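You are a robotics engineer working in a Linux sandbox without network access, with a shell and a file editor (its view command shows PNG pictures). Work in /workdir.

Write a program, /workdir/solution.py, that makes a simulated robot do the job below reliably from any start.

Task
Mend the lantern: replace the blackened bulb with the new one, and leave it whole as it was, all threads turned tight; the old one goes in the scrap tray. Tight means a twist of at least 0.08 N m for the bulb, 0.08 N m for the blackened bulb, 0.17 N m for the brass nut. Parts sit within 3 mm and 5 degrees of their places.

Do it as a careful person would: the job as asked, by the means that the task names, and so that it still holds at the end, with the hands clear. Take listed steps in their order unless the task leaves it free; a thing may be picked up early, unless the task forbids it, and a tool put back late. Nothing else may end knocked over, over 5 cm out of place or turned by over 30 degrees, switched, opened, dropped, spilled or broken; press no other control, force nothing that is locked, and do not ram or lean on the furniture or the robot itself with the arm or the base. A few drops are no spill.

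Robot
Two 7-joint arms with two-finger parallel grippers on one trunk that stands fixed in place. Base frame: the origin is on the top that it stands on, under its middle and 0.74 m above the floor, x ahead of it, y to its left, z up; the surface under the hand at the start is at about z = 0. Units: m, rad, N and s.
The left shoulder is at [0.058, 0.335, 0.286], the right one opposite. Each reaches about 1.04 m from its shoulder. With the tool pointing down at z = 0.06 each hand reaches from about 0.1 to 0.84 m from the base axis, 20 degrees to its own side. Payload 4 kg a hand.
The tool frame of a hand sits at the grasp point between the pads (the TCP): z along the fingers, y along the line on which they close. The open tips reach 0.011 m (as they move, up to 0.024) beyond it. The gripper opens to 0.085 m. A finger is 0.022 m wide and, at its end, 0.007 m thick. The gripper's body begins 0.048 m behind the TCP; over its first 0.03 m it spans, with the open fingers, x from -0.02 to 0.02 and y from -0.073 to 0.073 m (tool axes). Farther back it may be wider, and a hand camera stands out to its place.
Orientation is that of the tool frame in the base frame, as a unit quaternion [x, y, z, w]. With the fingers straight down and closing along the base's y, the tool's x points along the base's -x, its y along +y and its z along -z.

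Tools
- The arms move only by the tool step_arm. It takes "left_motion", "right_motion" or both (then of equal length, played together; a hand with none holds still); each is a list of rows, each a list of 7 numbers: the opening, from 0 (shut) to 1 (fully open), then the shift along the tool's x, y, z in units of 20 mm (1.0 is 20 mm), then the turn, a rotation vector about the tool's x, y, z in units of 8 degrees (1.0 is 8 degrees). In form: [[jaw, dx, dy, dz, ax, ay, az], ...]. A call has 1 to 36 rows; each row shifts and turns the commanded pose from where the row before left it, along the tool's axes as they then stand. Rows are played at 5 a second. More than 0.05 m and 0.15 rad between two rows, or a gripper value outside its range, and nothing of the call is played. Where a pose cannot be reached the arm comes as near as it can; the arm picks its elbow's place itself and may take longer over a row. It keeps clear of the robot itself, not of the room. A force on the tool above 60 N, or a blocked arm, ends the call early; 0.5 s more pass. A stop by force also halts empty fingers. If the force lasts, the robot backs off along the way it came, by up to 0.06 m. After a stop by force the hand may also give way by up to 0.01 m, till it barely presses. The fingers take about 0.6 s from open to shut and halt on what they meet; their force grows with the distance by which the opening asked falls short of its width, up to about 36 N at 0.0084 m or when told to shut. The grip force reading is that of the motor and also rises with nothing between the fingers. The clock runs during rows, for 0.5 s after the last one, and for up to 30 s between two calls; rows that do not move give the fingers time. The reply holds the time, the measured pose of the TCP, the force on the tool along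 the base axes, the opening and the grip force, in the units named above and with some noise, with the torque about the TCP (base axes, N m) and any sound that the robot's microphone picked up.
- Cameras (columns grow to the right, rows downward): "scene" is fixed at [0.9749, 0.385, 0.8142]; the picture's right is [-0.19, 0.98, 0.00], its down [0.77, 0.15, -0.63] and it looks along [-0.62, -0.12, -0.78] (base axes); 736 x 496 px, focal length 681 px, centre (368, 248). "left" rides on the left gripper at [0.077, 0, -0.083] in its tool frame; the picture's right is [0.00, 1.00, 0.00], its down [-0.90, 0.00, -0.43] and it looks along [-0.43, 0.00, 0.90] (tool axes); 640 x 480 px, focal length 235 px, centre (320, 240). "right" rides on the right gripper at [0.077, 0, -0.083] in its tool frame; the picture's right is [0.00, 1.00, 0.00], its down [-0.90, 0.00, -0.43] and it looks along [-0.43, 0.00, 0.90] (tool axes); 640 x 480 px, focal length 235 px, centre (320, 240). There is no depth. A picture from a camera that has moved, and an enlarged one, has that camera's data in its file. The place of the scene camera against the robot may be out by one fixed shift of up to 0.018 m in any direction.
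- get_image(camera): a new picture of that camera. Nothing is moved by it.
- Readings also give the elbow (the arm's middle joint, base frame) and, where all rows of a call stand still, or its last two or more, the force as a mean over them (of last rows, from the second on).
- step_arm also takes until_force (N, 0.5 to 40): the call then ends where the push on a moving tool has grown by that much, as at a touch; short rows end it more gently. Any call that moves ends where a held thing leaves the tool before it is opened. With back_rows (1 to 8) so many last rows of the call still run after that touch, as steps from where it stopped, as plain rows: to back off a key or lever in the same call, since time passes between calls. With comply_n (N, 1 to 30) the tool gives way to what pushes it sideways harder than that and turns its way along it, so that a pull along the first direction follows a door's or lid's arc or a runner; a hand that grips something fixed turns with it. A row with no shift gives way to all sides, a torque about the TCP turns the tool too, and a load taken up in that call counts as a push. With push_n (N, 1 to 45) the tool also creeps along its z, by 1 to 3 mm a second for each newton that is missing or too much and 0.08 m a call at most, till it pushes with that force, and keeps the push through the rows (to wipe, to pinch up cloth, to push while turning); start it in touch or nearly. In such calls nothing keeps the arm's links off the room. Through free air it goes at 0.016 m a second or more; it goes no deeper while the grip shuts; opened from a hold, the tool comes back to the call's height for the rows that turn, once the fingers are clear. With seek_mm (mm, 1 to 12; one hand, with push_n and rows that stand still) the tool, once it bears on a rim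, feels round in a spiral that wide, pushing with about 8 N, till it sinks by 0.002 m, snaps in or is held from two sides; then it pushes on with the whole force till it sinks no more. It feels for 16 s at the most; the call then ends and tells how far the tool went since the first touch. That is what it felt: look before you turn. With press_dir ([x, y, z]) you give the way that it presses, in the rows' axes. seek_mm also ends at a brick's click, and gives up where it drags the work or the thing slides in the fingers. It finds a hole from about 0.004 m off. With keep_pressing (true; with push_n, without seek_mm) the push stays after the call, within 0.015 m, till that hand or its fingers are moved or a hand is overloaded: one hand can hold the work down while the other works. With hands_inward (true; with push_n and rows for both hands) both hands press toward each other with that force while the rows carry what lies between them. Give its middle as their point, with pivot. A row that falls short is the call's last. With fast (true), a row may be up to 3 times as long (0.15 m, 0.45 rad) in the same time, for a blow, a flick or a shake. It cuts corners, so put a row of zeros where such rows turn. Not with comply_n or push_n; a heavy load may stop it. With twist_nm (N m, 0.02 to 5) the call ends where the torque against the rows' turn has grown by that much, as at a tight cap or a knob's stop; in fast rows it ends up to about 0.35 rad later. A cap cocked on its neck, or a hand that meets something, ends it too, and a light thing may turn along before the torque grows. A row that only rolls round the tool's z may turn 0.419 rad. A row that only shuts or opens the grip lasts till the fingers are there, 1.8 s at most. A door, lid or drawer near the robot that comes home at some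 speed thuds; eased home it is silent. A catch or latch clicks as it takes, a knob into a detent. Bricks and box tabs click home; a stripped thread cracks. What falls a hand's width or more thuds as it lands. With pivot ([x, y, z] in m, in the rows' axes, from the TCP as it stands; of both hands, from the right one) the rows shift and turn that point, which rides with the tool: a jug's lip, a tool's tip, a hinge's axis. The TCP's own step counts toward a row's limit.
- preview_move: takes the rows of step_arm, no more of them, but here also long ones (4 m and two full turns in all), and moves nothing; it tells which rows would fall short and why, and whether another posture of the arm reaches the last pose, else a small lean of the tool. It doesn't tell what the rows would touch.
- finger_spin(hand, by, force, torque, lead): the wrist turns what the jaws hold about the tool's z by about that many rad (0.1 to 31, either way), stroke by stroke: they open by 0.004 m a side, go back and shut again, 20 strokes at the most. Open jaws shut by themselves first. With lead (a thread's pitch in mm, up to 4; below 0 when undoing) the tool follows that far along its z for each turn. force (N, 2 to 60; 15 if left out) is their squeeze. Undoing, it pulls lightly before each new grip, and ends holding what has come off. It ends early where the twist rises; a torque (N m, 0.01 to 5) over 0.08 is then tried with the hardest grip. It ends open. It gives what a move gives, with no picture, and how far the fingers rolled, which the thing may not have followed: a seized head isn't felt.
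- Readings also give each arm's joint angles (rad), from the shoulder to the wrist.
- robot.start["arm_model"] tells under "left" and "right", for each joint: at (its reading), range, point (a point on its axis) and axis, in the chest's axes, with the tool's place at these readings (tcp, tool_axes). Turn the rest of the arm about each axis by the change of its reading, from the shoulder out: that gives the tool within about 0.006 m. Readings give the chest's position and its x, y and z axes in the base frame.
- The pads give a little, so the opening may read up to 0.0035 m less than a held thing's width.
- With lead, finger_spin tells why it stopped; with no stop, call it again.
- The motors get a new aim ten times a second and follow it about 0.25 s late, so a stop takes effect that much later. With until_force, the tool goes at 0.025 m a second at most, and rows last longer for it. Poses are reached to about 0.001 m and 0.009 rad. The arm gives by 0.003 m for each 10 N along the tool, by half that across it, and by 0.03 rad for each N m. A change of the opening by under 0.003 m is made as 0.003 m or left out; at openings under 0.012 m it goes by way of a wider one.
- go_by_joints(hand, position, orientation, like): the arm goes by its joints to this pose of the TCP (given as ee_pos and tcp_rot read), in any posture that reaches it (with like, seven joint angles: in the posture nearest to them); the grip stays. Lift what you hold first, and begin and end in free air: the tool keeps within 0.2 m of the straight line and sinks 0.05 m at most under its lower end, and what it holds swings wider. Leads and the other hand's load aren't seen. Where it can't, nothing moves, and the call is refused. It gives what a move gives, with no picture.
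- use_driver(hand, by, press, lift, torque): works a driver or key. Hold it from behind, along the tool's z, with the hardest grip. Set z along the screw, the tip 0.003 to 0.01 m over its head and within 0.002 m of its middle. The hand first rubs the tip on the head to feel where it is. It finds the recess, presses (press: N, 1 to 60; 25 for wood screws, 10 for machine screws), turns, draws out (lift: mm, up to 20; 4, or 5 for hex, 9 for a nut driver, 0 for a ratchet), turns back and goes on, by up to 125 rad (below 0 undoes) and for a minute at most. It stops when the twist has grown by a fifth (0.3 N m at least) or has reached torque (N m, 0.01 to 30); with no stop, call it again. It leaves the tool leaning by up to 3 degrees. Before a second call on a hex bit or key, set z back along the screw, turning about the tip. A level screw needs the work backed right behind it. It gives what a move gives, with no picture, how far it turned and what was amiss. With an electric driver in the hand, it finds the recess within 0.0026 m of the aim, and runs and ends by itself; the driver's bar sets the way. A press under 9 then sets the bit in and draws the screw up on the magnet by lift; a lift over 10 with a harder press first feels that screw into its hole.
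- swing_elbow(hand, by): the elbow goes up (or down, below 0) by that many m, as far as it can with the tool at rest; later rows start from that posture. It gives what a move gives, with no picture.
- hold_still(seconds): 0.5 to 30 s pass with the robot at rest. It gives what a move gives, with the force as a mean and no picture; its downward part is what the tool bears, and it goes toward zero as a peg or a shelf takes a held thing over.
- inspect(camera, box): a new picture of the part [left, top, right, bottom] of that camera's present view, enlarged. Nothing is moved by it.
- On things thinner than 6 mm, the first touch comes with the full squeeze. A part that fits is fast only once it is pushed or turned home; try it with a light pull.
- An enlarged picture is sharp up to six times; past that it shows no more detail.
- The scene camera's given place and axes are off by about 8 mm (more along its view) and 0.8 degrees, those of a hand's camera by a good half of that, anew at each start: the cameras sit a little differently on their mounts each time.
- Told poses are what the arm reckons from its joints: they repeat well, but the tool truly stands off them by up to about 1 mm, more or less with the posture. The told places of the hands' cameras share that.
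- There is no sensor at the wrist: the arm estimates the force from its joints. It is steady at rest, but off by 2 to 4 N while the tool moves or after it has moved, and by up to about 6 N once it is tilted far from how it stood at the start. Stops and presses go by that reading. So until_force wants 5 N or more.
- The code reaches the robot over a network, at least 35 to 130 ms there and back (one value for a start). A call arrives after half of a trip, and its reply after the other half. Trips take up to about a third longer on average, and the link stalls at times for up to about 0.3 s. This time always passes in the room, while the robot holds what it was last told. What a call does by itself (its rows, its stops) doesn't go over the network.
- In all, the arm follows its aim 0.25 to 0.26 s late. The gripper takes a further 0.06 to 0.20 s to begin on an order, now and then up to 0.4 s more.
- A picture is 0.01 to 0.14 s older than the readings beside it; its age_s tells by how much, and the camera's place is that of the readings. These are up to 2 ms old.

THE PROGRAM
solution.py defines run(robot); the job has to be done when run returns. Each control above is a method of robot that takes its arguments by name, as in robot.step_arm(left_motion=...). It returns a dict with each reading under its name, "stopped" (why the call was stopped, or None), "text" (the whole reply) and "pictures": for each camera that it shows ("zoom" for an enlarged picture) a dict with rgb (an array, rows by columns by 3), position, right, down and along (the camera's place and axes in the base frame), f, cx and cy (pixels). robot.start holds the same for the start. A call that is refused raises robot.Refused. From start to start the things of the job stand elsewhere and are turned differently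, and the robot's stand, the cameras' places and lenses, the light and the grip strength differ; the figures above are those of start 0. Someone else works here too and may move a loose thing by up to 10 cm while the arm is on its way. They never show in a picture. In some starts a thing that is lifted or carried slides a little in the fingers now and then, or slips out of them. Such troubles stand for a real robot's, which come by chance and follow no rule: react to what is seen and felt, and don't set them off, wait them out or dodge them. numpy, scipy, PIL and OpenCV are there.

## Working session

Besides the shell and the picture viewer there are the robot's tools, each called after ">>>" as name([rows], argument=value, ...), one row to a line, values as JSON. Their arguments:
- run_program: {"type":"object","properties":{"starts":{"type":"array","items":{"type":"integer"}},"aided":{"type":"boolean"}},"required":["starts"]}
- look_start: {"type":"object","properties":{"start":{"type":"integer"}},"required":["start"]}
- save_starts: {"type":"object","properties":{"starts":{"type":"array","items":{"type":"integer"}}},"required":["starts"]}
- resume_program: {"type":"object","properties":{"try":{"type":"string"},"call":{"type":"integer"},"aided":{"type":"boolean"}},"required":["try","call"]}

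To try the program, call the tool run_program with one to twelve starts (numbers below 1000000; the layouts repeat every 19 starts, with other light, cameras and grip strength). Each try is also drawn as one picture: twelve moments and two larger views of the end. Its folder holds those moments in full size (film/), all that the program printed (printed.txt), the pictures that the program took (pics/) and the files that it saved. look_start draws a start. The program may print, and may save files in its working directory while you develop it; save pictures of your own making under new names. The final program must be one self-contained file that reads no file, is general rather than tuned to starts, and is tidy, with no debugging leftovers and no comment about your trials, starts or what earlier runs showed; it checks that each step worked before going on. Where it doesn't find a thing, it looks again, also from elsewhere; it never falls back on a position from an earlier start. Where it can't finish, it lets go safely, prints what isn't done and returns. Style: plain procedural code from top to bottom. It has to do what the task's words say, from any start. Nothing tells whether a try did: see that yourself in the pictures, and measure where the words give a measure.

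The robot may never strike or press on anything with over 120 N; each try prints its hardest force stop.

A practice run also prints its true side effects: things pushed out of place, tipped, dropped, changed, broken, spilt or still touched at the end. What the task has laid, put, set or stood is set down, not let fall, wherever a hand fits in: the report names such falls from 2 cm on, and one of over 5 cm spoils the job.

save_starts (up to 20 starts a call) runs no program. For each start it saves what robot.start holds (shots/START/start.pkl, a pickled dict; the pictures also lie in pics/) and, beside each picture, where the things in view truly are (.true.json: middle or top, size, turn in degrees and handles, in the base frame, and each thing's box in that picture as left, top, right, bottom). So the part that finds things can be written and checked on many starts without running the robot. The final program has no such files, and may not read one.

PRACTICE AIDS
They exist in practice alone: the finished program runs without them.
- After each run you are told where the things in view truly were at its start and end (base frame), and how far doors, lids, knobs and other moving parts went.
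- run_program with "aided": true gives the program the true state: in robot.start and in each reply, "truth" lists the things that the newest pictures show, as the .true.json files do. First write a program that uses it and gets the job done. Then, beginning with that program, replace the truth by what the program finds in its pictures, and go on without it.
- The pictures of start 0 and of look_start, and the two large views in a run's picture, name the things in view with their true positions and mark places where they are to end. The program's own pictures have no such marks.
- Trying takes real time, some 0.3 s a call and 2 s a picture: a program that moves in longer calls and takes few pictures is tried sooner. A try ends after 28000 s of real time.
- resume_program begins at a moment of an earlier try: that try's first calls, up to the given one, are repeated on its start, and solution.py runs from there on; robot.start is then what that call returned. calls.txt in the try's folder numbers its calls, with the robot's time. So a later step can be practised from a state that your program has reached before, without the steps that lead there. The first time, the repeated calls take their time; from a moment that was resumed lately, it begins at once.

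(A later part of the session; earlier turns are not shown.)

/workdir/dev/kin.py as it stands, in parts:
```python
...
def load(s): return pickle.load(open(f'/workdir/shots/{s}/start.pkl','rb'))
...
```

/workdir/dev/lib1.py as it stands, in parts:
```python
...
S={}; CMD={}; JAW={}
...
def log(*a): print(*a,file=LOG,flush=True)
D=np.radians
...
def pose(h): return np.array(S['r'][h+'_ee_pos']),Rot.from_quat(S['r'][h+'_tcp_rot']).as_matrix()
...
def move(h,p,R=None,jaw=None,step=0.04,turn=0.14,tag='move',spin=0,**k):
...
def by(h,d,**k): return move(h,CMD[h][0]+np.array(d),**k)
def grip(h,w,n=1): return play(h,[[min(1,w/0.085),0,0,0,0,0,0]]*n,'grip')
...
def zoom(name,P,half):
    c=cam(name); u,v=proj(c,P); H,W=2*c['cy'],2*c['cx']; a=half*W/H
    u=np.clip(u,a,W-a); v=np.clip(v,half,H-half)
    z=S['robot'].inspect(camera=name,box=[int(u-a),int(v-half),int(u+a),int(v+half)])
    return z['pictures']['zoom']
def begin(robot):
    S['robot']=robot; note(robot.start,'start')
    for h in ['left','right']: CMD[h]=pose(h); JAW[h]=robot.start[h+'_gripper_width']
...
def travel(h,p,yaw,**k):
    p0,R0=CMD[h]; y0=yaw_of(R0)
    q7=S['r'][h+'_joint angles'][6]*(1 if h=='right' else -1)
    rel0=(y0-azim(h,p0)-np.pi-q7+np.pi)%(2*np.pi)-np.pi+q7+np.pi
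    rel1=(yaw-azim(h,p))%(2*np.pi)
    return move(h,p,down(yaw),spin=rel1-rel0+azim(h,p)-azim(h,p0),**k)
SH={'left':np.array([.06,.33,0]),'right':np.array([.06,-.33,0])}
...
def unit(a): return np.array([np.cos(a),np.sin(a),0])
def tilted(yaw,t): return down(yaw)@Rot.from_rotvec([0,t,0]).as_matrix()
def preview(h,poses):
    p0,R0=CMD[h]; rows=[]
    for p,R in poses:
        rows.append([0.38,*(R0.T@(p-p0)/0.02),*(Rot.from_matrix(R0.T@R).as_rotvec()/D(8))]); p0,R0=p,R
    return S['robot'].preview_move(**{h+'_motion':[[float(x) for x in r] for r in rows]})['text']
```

View /tmp/m.png

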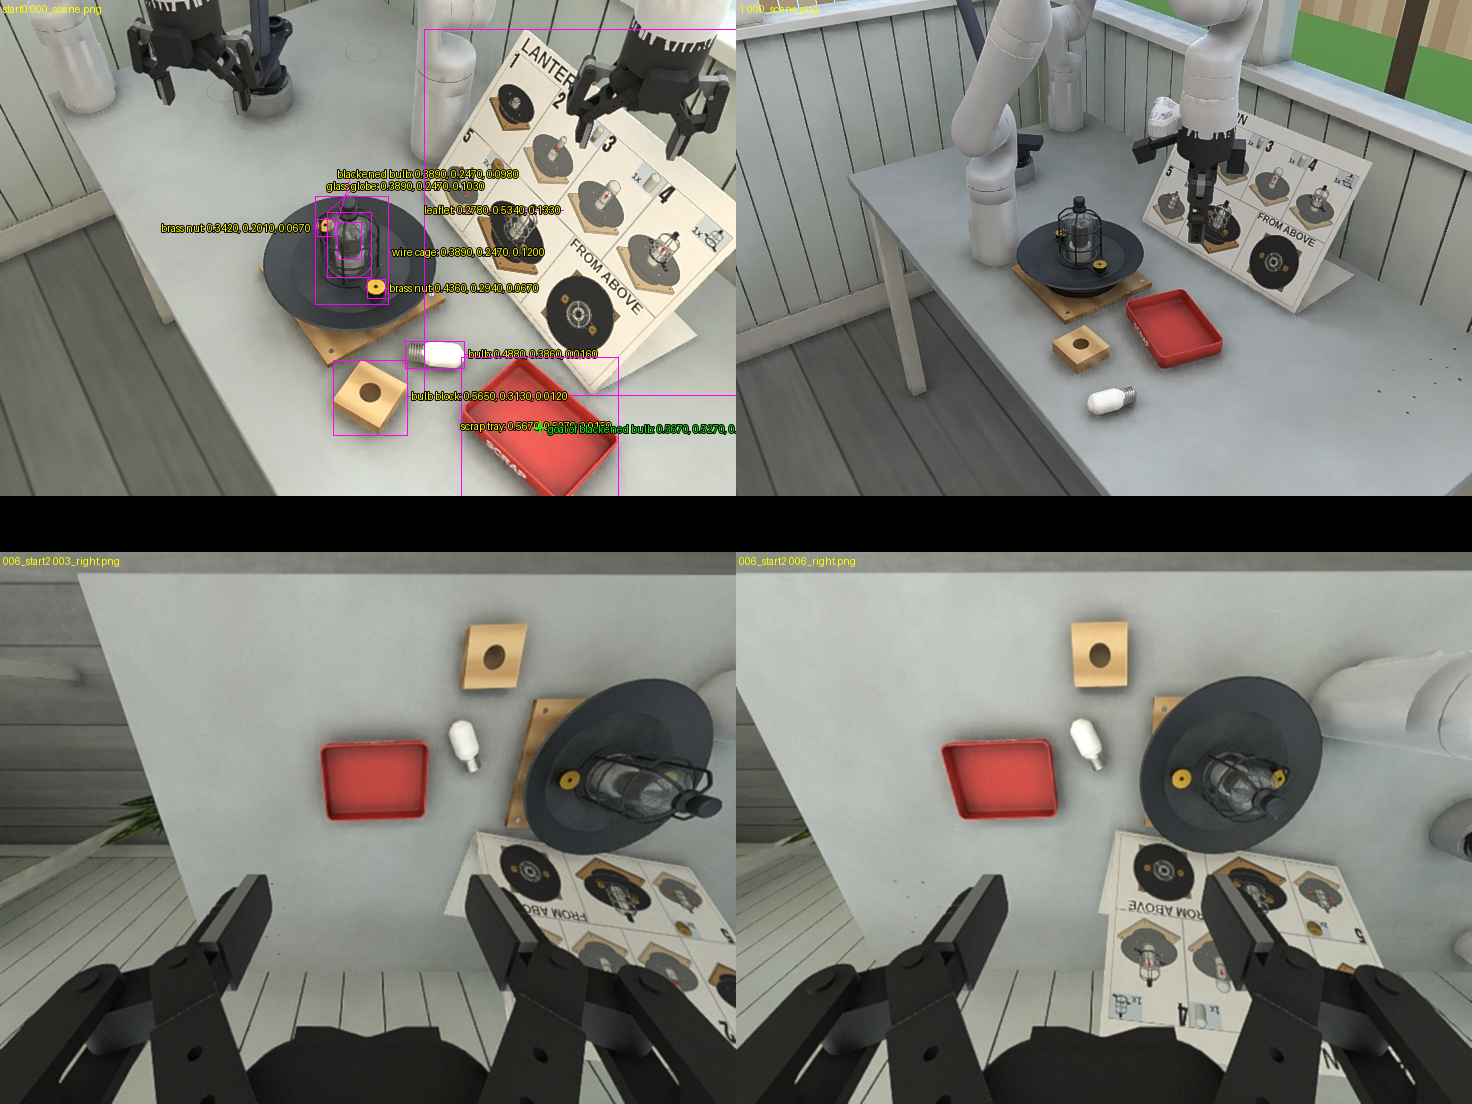

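```bash
cd /workdir; python3 - <<'E'
import pickle,json,glob,numpy as np
for s in range(19):
    st=pickle.load(open(f'shots/{s}/start.pkl','rb'))
    T={}
    for f in glob.glob(f'shots/{s}/pics/*.true.json'):
        for t in json.load(open(f))['things']:
            if 'centre' in t: T[t['name']]=t
    c=np.array(T['wire cage']['centre']); al=np.radians(T['wire cage']['yaw']); 
    al=np.radians(45 if c[1]>0 else -45)
    U=np.array([[np.cos(al),np.sin(al)],[-np.sin(al),np.cos(al)]])
    def uv(n): 
        if n not in T: return None
        return '%s(%.3f %.3f %4d)'%(n[:5],*(U@(np.array(T[n]['centre'][:2])-c[:2])),T[n]['yaw']-np.degrees(al))
    print(s,c,st['left_ee_pos'],st['right_ee_pos'],uv('bulb'),uv('bulb block'),uv('scrap tray'),uv('leaflet'),st['chest position'])
E
tail -12 runs/007_start0/calls.txt | cut -c1-200; tail -22 runs/007_start0/log.txt | cut -c1-260; cat /tmp/e1.py | head -80
```

```text
0 [0.389 0.247 0.12 ] [0.3711, 0.5553, 0.3247] [0.3696, 0.0704, 0.3035] bulb(0.168 0.028  -38) bulb (0.171 -0.078   25) scrap(0.324 0.072    9) leafl(0.124 0.281   -5) [0.0001, 0.0001, 0.2856]
1 [ 0.247 -0.389  0.12 ] [0.4585, -0.0278, 0.3808] [0.4674, -0.6092, 0.2967] bulb(0.308 -0.144  -22) bulb (0.180 -0.118    4) scrap(0.228 0.044  -14) leafl(0.102 0.341    4) [-0.0002, 0.0002, 0.2858]
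2 [ 0.247 -0.389  0.12 ] [0.3695, -0.0716, 0.3676] [0.423, -0.4635, 0.3633] bulb(0.192 -0.034   26) bulb (0.176 -0.148    1) scrap(0.329 0.019    2) leafl(-0.040 0.243  -10) [-0.0001, -0.0, 0.2857]
3 [ 0.247 -0.389  0.12 ] [0.5355, -0.0911, 0.2761] [0.4295, -0.4562, 0.3399] bulb(0.260 -0.169  -89) bulb (0.272 -0.084   -5) scrap(0.298 0.095  -32) leafl(-0.075 0.300    7) [0.0, 0.0, 0.2858]
4 [ 0.247 -0.389  0.12 ] [0.5433, -0.0183, 0.3112] [0.4743, -0.567, 0.3067] bulb(0.324 -0.072   39) bulb (0.165 -0.091  -37) scrap(0.243 0.062    5) leafl(-0.050 0.292  -11) [-0.0002, -0.0002, 0.2858]
5 [ 0.247 -0.389  0.12 ] [0.4595, -0.0263, 0.3749] [0.4234, -0.5928, 0.3525] bulb(0.166 0.026  -46) bulb (0.146 -0.165    0) scrap(0.318 0.078    4) leafl(-0.120 0.260   -6) [-0.0002, -0.0001, 0.2859]
6 [0.389 0.248 0.12 ] [0.4518, 0.6016, 0.2978] [0.3755, 0.0215, 0.2973] bulb(0.131 -0.182 -144) bulb (0.289 -0.081   23) scrap(0.238 0.060  -15) leafl(0.125 0.317   10) [-0.0, 0.0001, 0.2858]
7 [ 0.247 -0.389  0.12 ] [0.4593, -0.0006, 0.3805] [0.4357, -0.5462, 0.3123] bulb(0.133 -0.158  119) bulb (0.269 -0.064   18) scrap(0.313 0.078    7) leafl(0.040 0.286   -8) [0.0, -0.0, 0.2858]
8 [ 0.247 -0.389  0.12 ] [0.4534, -0.0785, 0.3] [0.4874, -0.5106, 0.2757] bulb(0.160 -0.119  107) bulb (0.274 -0.139    2) scrap(0.245 0.142  -24) leafl(-0.110 0.298   -5) [0.0001, 0.0, 0.2858]
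9 [ 0.247 -0.389  0.12 ] [0.4592, -0.0212, 0.3725] [0.3641, -0.457, 0.3375] bulb(0.106 -0.158    8) bulb (0.296 -0.072   -3) scrap(0.310 0.072   20) leafl(-0.028 0.236   -3) [0.0002, 0.0002, 0.2859]
10 [ 0.247 -0.389  0.12 ] [0.4559, -0.0584, 0.3815] [0.4487, -0.5219, 0.3379] bulb(0.123 -0.177  -21) bulb (0.279 -0.090   13) scrap(0.315 0.060    5) leafl(0.047 0.322   12) [0.0002, 0.0, 0.2857]
11 [ 0.247 -0.389  0.12 ] [0.4523, -0.0822, 0.3145] [0.4012, -0.4817, 0.3527] bulb(0.367 -0.118  -25) bulb (0.215 -0.113   22) scrap(0.239 0.061    1) leafl(0.042 0.273    6) [-0.0, 0.0, 0.2856]
12 [ 0.247 -0.389  0.12 ] [0.5393, -0.0698, 0.2852] [0.4202, -0.4658, 0.3182] bulb(0.146 -0.153  -49) bulb (0.252 -0.138  -39) scrap(0.239 0.072   15) leafl(-0.020 0.307   -8) [0.0002, 0.0, 0.2857]
13 [ 0.247 -0.389  0.12 ] [0.4528, -0.0788, 0.3368] [0.413, -0.4407, 0.2757] bulb(0.175 -0.112   25) bulb (0.261 -0.091  -13) scrap(0.257 0.057  153) leafl(0.101 0.323    8) [-0.0, 0.0002, 0.2858]
14 [ 0.247 -0.389  0.12 ] [0.4563, -0.0581, 0.3721] [0.4001, -0.4462, 0.3604] bulb(0.185 -0.001  146) bulb (0.214 -0.128  -10) scrap(0.284 0.133   -4) leafl(-0.055 0.256   16) [0.0, 0.0001, 0.286]
15 [ 0.247 -0.389  0.12 ] [0.4594, -0.0122, 0.3819] [0.439, -0.6112, 0.3013] bulb(0.100 -0.163 -134) bulb (0.280 -0.065  -10) scrap(0.197 0.080   -1) leafl(0.043 0.296   -9) [-0.0, 0.0001, 0.2859]
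16 [ 0.247 -0.389  0.12 ] [0.4582, -0.045, 0.382] [0.4417, -0.6444, 0.2998] bulb(0.198 -0.180  -79) bulb (0.240 -0.074   -9) scrap(0.310 0.102   -9) leafl(-0.048 0.228   11) [-0.0001, 0.0, 0.2858]
17 [ 0.247 -0.389  0.12 ] [0.5433, -0.0104, 0.2939] [0.4123, -0.6294, 0.2974] bulb(0.135 -0.117  -62) bulb (0.276 0.014   -1) scrap(0.253 0.154    1) leafl(-0.076 0.270  -10) [0.0, -0.0, 0.2859]
18 [ 0.247 -0.389  0.12 ] [0.4592, -0.0148, 0.371] [0.4118, -0.6171, 0.3161] bulb(0.307 -0.153  -59) bulb (0.218 -0.116   17) scrap(0.237 0.049    1) leafl(0.098 0.288    7) [-0.0001, 0.0, 0.2858]
145 439.1 s inspect
146 442.1 s step_arm
147 442.2 s inspect
148 443.9 s step_arm
149 444.0 s inspect
150 444.2 s get_image
151 444.4 s inspect
152 517.2 s finger_spin
153 517.3 s inspect
154 559.9 s finger_spin
155 560.0 s inspect
156 560.2 s inspect
move l t400.9 p[0.3885, 0.248, 0.1931] yaw -135.0 tilt 0.3 F[-0.3, 0.9, -0.2] M[-0.03, -0.08, -0.02] w0.0399 0 q[0.091, 0.229, -0.176, 2.009, 0.045, 0.911, -1.077] [([0.389, 0.249, 0.12], 45.0, 0)]
grip l t402.3 p[0.3889, 0.2478, 0.1931] yaw -135.0 tilt 0.3 F[-0.2, 1.2, 0.0] M[-0.11, -0.15, 0.08] w0.0220 36 q[0.089, 0.229, -0.178, 2.011, 0.044, 0.908, -1.077] [([0.389, 0.248, 0.12], 45.0, 0)]
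move l t403.8 p[0.3891, 0.2478, 0.2054] yaw -135.0 tilt 0.3 F[-1.2, 0.6, -2.1] M[-0.23, -0.16, -0.2] w0.0220 36 q[0.087, 0.209, -0.178, 1.986, 0.04, 0.951, -1.072] [([0.39, 0.248, 0.132], 45.0, 0)]
move l t408.6 p[0.3889, 0.2487, 0.3055] yaw -135.0 tilt 0.3 F[-0.9, -0.1, -1.5] M[0.0, -0.1, -0.12] w0.0220 36 q[0.08, 0.098, -0.171, 1.765, 0.012, 1.283, -1.04] [([0.389, 0.249, 0.233], 45.0, 0)]
move l t411.7 p[0.6301, 0.1507, 0.3043] yaw -135.0 tilt 0.3 F[-0.9, 0.5, -2.0] M[-0.08, -0.19, 0.07] w0.0220 36 q[0.243, 0.75, -0.161, 0.766, 0.105, 1.634, -1.141] [([0.63, 0.151, 0.232], 45.0, 0)]
move l t413.5 p[0.6297, 0.1504, 0.1544] yaw -135.0 tilt 0.3 F[-0.7, 1.0, -0.5] M[-0.08, -0.27, -0.01] w0.0220 36 q[0.234, 0.817, -0.143, 1.124, 0.106, 1.21, -1.157] [([0.63, 0.151, 0.082], 45.0, 0)]
setdown l t415.4 p[0.6297, 0.1503, 0.1364] yaw -135.0 tilt 0.3 F[-0.7, 0.3, 0.6] M[-0.04, -0.06, 0.17] w0.0220 36 q[0.223, 0.836, -0.162, 1.147, 0.126, 1.171, -1.171] STOP stopped in row 4 (left hand): force [([0.63, 0.151, 0.064], 45.0, 0)]
grip l t416.6 p[0.6297, 0.1503, 0.1363] yaw -135.0 tilt 0.3 F[-0.3, 0.6, 0.4] M[-0.08, -0.05, 0.15] w0.0395 0 q[0.223, 0.836, -0.162, 1.147, 0.126, 1.171, -1.171] [([0.63, 0.151, 0.064], 45.0, 0)]
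move l t418.0 p[0.6294, 0.1491, 0.251] yaw -135.0 tilt 0.3 F[-0.1, 0.1, -0.1] M[-0.04, -0.15, 0.02] w0.0395 0 q[0.239, 0.754, -0.155, 0.93, 0.103, 1.466, -1.15] [([0.63, 0.151, 0.064], 45.0, 0)]
move l t420.5 p[0.388, 0.2466, 0.2505] yaw -134.8 tilt 0.2 F[0.1, 0.7, -0.3] M[-0.1, -0.09, 0.13] w0.0794 0 q[0.093, 0.147, -0.169, 1.897, 0.023, 1.101, -1.059] [([0.389, 0.247, 0.103], 45.0, 0)]
move l t422.7 p[0.3882, 0.2463, 0.1284] yaw -134.8 tilt 0.1 F[-1.0, 1.7, 1.0] M[-0.43, -0.2, 0.11] w0.0794 0 q[0.101, 0.351, -0.183, 2.115, 0.098, 0.684, -1.136] [([0.389, 0.247, 0.103], 45.0, 0)]
grip l t423.9 p[0.388, 0.2461, 0.1285] yaw -134.9 tilt 0.1 F[-0.8, 1.7, 1.2] M[-0.33, -0.25, 0.14] w0.0581 18 q[0.101, 0.349, -0.182, 2.115, 0.098, 0.682, -1.138] [([0.389, 0.247, 0.103], 45.0, 0)]
move l t428.4 p[0.3875, 0.2464, 0.226] yaw -134.8 tilt 0.1 F[-0.9, 0.5, -2.6] M[0.02, -0.24, -0.03] w0.0581 18 q[0.077, 0.176, -0.194, 1.951, 0.038, 1.016, -1.077] [([0.389, 0.248, 0.2], 45.0, 0)]
move l t432.0 p[0.657, 0.4034, 0.241] yaw -134.8 tilt 0.1 F[-1.9, 1.2, -1.3] M[-0.28, -0.38, -0.08] w0.0581 17 q[-0.166, 0.763, -0.096, 0.939, 0.065, 1.442, -0.7] [([0.658, 0.404, 0.216], 45.0, 0)]
move l t433.8 p[0.6566, 0.4028, 0.0918] yaw -134.9 tilt 0.1 F[-1.3, 1.0, -0.2] M[-0.17, -0.18, -0.09] w0.0581 17 q[-0.161, 0.887, -0.077, 1.189, 0.066, 1.066, -0.707] [([0.658, 0.404, 0.066], 45.0, 0)]
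setdown l t435.7 p[0.6571, 0.4027, 0.0722] yaw -134.9 tilt 0.1 F[-1.6, 0.8, 1.4] M[-0.1, -0.17, 0.0] w0.0581 18 q[-0.159, 0.913, -0.072, 1.203, 0.066, 1.028, -0.707] STOP stopped in row 3 (left hand): force [([0.658, 0.404, 0.047], 45.0, 0)]
grip l t436.9 p[0.657, 0.4027, 0.0722] yaw -134.9 tilt 0.1 F[-1.0, 0.8, 0.4] M[-0.1, -0.17, 0.0] w0.0806 0 q[-0.159, 0.913, -0.072, 1.204, 0.066, 1.026, -0.707] [([0.658, 0.404, 0.047], 45.0, 0)]
move l t438.8 p[0.6566, 0.4032, 0.251] yaw -134.9 tilt 0.1 F[-0.3, 1.1, -0.3] M[-0.22, -0.09, 0.06] w0.0806 0 q[-0.15, 0.756, -0.063, 0.92, 0.044, 1.464, -0.688] [([0.658, 0.404, 0.047], 45.0, 0)]
move l t442.1 p[0.3898, 0.2475, 0.2198] yaw -134.8 tilt 0.1 F[-0.8, 1.3, 0.2] M[-0.29, -0.11, -0.04] w0.0483 0 q[0.12, 0.187, -0.143, 1.96, 0.031, 0.997, -1.065] [([0.389, 0.247, 0.098], 45.0, 0)]
move l t443.9 p[0.3898, 0.2474, 0.1261] yaw -134.8 tilt 0.0 F[-0.8, -0.2, 1.4] M[-0.02, -0.08, 0.08] w0.0483 0 q[0.113, 0.358, -0.162, 2.115, 0.091, 0.675, -1.124] [([0.389, 0.247, 0.098], 45.0, 0)]
spin l t517.2 p[0.3889, 0.2474, 0.1339] yaw -135.4 tilt 1.0 F[-0.6, 1.2, -0.3] M[-0.11, -0.28, 0.0] w0.0479 0 q[0.45, 0.339, 0.246, 2.108, -0.099, 0.717, -0.918] fingers rolled: -12.566|strokes: 6 [([0.389, 0.247, 0.105], 45.0, 0)]
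spin l t559.9 p[0.3894, 0.2461, 0.143] yaw 14.9 tilt 1.0 F[-0.8, 1.0, -1.9] M[-0.26, -0.16, -0.11] w0.0323 36 q[1.087, 0.51, 1.154, 2.112, -0.585, 0.904, -2.995] STOP it has come off its thread and is still held fingers rolled: -8.901|strokes: 4 [([0.389, 0.24
def run(robot):
    begin(robot); S['q']=1
    N=np.array([0.2008,-0.3422,0]); o='left'; h='right'
    move(o,[0.3,0.1,0.38])
    travel(h,SH[h]+0.45*unit(D(-72))+Z*0.33,D(45))
    travel(o,[0.19,-0.2,0.33],D(-45))
    for az,elbow in ((-72,0),(-40,0)):
        travel(h,SH[h]+0.55*unit(D(az))+Z*0.33,D(90))
        log(S['r']['right_elbow'])
        for base in (-60,135):
            travel(o,[0.2,-0.25,0.3],D(base))
            for yaw in ((-72,-65,-55,-45,-20) if base<0 else (75,100,115,135,155,170,195)):
                for t in (0,8,16,30):
                    tt=-t if base<0 else t
                    R=tilted(D(yaw),D(tt)); P=N+Z*0.07-R[:,2]*0.02
                    tx=preview(o,[(np.array([0.2,-0.25,0.3]),down(D(yaw))),(P+Z*0.11,R),(P,R)])
                    log(az,yaw,t,'back',-R[:,2].round(2),tx.replace('the arm would meet the other arm','OTHER')[:200])
    robot.get_image(camera='scene')
```

```bash
cd /workdir; cat > dev/lib2.py <<'E'
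class Bad(Exception): pass
_play=play
def play(h,rows,tag='rows',**k):
    r=_play(h,rows,tag,**k)
    soft=any(x in k for x in('until_force','twist_nm','push_n'))
    if 'out of reach' in r['text'] or (r['stopped'] and not soft): 
        log('BAD',r['text'][-600:]); raise Bad()
    return r
def rows_for(h,poses,step=0.045,turn=0.145):
    p0,R0=CMD[h]; rows=[]
    for p,R,jaw in poses:
        rv=Rot.from_matrix(R0.T@R).as_rotvec()
        lim=0.415 if np.hypot(rv[0],rv[1])<1e-6 and np.hypot(*(R0.T@(p-p0))[:2])<1e-6 else turn
        n=int(max(1,np.ceil(np.linalg.norm(p-p0)/step),np.ceil(np.linalg.norm(rv)/lim)))
        Ra=R0
        for i in range(1,n+1):
            Rb=R0@Rot.from_rotvec(rv*i/n).as_matrix()
            rows.append(np.round([min(1,jaw/0.085),*(Ra.T@(p-p0)/n/0.02),*(rv/n/D(8))],7)); Ra=Rb
        p0,R0=p,R
    return rows
def follow(h,poses,tag='follow',**k): return play(h,rows_for(h,poses),tag,**k)
def stance(c,yaw,t,depth=0.019):
    R=tilted(yaw,t); return np.array(c)-R[:,2]*depth,R
def arc(c,y0,y1,t,jaw,dz=0,n=None):
    n=n or int(np.ceil(abs(y1-y0)/0.146))
    return [(*stance(np.array(c)+Z*dz*i/n,y0+(y1-y0)*i/n,t),jaw) for i in range(1,n+1)]
def stroke(c,y0,y1,t,dz=0,wo=0.032,wc=0.018):
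    c=np.array(c)
    return [(*stance(c,y0,t),wc)]+arc(c,y0,y1,t,wc,dz)+[(*stance(c+Z*dz,y1,t),wo)]+arc(c+Z*dz,y1,y0,t,wo)
E
cat > /tmp/e2.py <<'E'
def run(robot):
    try: job(robot)
    except Bad: pass
    robot.get_image(camera='scene')
def job(robot):
    begin(robot); S['q']=1; S['watch']=['brass nut','wire cage']
    N=np.array([0.2008,-0.3422,0.070]); h='left'; o='right'
    move(h,[0.3,0.1,0.38])
    travel(o,SH[o]+0.55*unit(D(-45))+Z*0.33,D(90))
    travel(h,[0.19,-0.2,0.33],D(105),jaw=0.034)
    t=D(15); y0,y1=D(93),D(118)
    p,R=stance(N,y0,t)
    log(preview(h,[(p+Z*0.13,R),(p,R),stance(N,y1,t)]))
    move(h,p+Z*0.13,R); zoom(h,N,80)
    move(h,p+Z*0.03,R); zoom(h,N,60)
    move(h,p,R,until_force=8); zoom(h,N,60); zoom('scene',N,42)
    c=N.copy()
    def loosen(n):
        P=[]
        for i in range(n):
            P+=stroke(c,y0,y1,t,0.00006); c[2]+=0.00006
        follow(h,P,'loosen')
    def tighten(n,**k):
        P=[]
        for i in range(n):
            P+=stroke(c,y1,y0,t,-0.00006); c[2]-=0.00006
        return follow(h,P,'tighten',**k)
    loosen(1); loosen(1); loosen(4)
    S['q']=0
    follow(h,arc(c,y0,y1,t,0.032))
    for i in range(9):
        grip(h,0.018)
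        r=follow(h,arc(c,y1,y0,t,0.018,n=5),'tight?',twist_nm=0.3)
        robot.hold_still(seconds=0.5)
        grip(h,0.032)
        follow(h,[(*stance(c,y1,t),0.032)])
        if r['stopped'] and i>4: break
    c[2]=N[2]
    follow(h,[(*stance(c,y0,t),0.032)])
    for i in range(40):
        loosen(4)
        if i>20:
            grip(h,0.018)
            r=by(h,Z*0.005,until_force=8,tag='pull')
            if not r['stopped']: break
            follow(h,[(*stance(c,y0,t),0.032)])
    zoom(h,c,50)
    by(h,Z*0.015); zoom(h,c,50); zoom('scene',N,42)
    # back on
    r=move(h,stance(c-Z*0.004,y0,t)[0],until_force=6,tag='seat',step=0.004)
    zoom(h,c,50)
    c[2]=(pose(h)[0]+pose(h)[1][:,2]*0.019)[2]
    grip(h,0.032); follow(h,arc(c,y0,y1,t,0.032))
    for i in range(6): tighten(4)
    grip(h,0.018)
    r=by(h,Z*0.005,until_force=8,tag='pull')
    grip(h,0.034); by(h,Z*0.1)
E
cat dev/lib1.py dev/lib2.py /tmp/e2.py > solution.py; python3 -c "import ast;ast.parse(open('solution.py').read())"
```

```text
(no output)
```

>>> run_program(starts=[16,5], aided=true)

```text
start 16: the program ran to its end; ended at 444 s after 107 calls; force stops 0; side effects: none; picture: runs/009_start16/film.png
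truly, at the start (base frame, m): glass globe middle [0.247, -0.389, 0.103], turned -45.0 degrees; wire cage middle [0.247, -0.389, 0.12], turned -45.0 degrees; bulb middle [0.26, -0.656, 0.016], turned -124.0 degrees; brass nut middle [0.201, -0.342, 0.067], turned -45.0 degrees; brass nut middle [0.294, -0.436, 0.067], turned -45.0 degrees; blackened bulb middle [0.247, -0.389, 0.098], turned -45.0 degrees; scrap tray top [0.538, -0.536, 0.004], turned 126.0 degrees; bulb block middle [0.364, -0.611, 0.012], turned -54.0 degrees; scrap tray middle [0.538, -0.536, 0.015], turned -54.0 degrees; leaflet middle [0.374, -0.194, 0.133], turned -34.0 degrees
truly, at the end (base frame, m): glass globe middle [0.247, -0.389, 0.103], turned -45.0 degrees; wire cage middle [0.247, -0.389, 0.12], turned -45.0 degrees; bulb middle [0.26, -0.656, 0.016], turned -124.0 degrees; brass nut middle [0.201, -0.342, 0.073], turned -99.0 degrees; brass nut middle [0.294, -0.436, 0.067], turned -45.0 degrees; blackened bulb middle [0.247, -0.389, 0.098], turned -45.0 degrees; scrap tray top [0.538, -0.536, 0.004], turned 126.0 degrees; leaflet middle [0.374, -0.194, 0.133], turned -34.0 degrees; bulb block middle [0.364, -0.611, 0.012], turned -54.0 degrees; scrap tray middle [0.538, -0.536, 0.015], turned -54.0 degrees

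start 5: the program ran to its end; ended at 444 s after 107 calls; force stops 0; side effects: none; picture: runs/009_start5/film.png
truly, at the start (base frame, m): glass globe middle [0.247, -0.389, 0.103], turned -45.0 degrees; wire cage middle [0.247, -0.389, 0.12], turned -45.0 degrees; bulb middle [0.383, -0.488, 0.016], turned -91.0 degrees; brass nut middle [0.201, -0.342, 0.067], turned -45.0 degrees; brass nut middle [0.294, -0.436, 0.067], turned -45.0 degrees; blackened bulb middle [0.247, -0.389, 0.098], turned -45.0 degrees; scrap tray top [0.527, -0.559, 0.004], turned 139.0 degrees; leaflet middle [0.346, -0.12, 0.133], turned -51.0 degrees; scrap tray middle [0.527, -0.559, 0.015], turned -41.0 degrees; bulb block middle [0.234, -0.609, 0.012], turned -45.0 degrees
truly, at the end (base frame, m): glass globe middle [0.247, -0.389, 0.103], turned -45.0 degrees; wire cage middle [0.247, -0.389, 0.12], turned -45.0 degrees; bulb middle [0.383, -0.488, 0.016], turned -91.0 degrees; brass nut middle [0.201, -0.342, 0.073], turned -146.0 degrees; brass nut middle [0.294, -0.436, 0.067], turned -45.0 degrees; blackened bulb middle [0.247, -0.389, 0.098], turned -45.0 degrees; scrap tray top [0.527, -0.559, 0.004], turned 139.0 degrees; leaflet middle [0.346, -0.12, 0.133], turned -51.0 degrees; bulb block middle [0.234, -0.609, 0.012], turned -45.0 degrees; scrap tray middle [0.527, -0.559, 0.015], turned -41.0 degrees
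```

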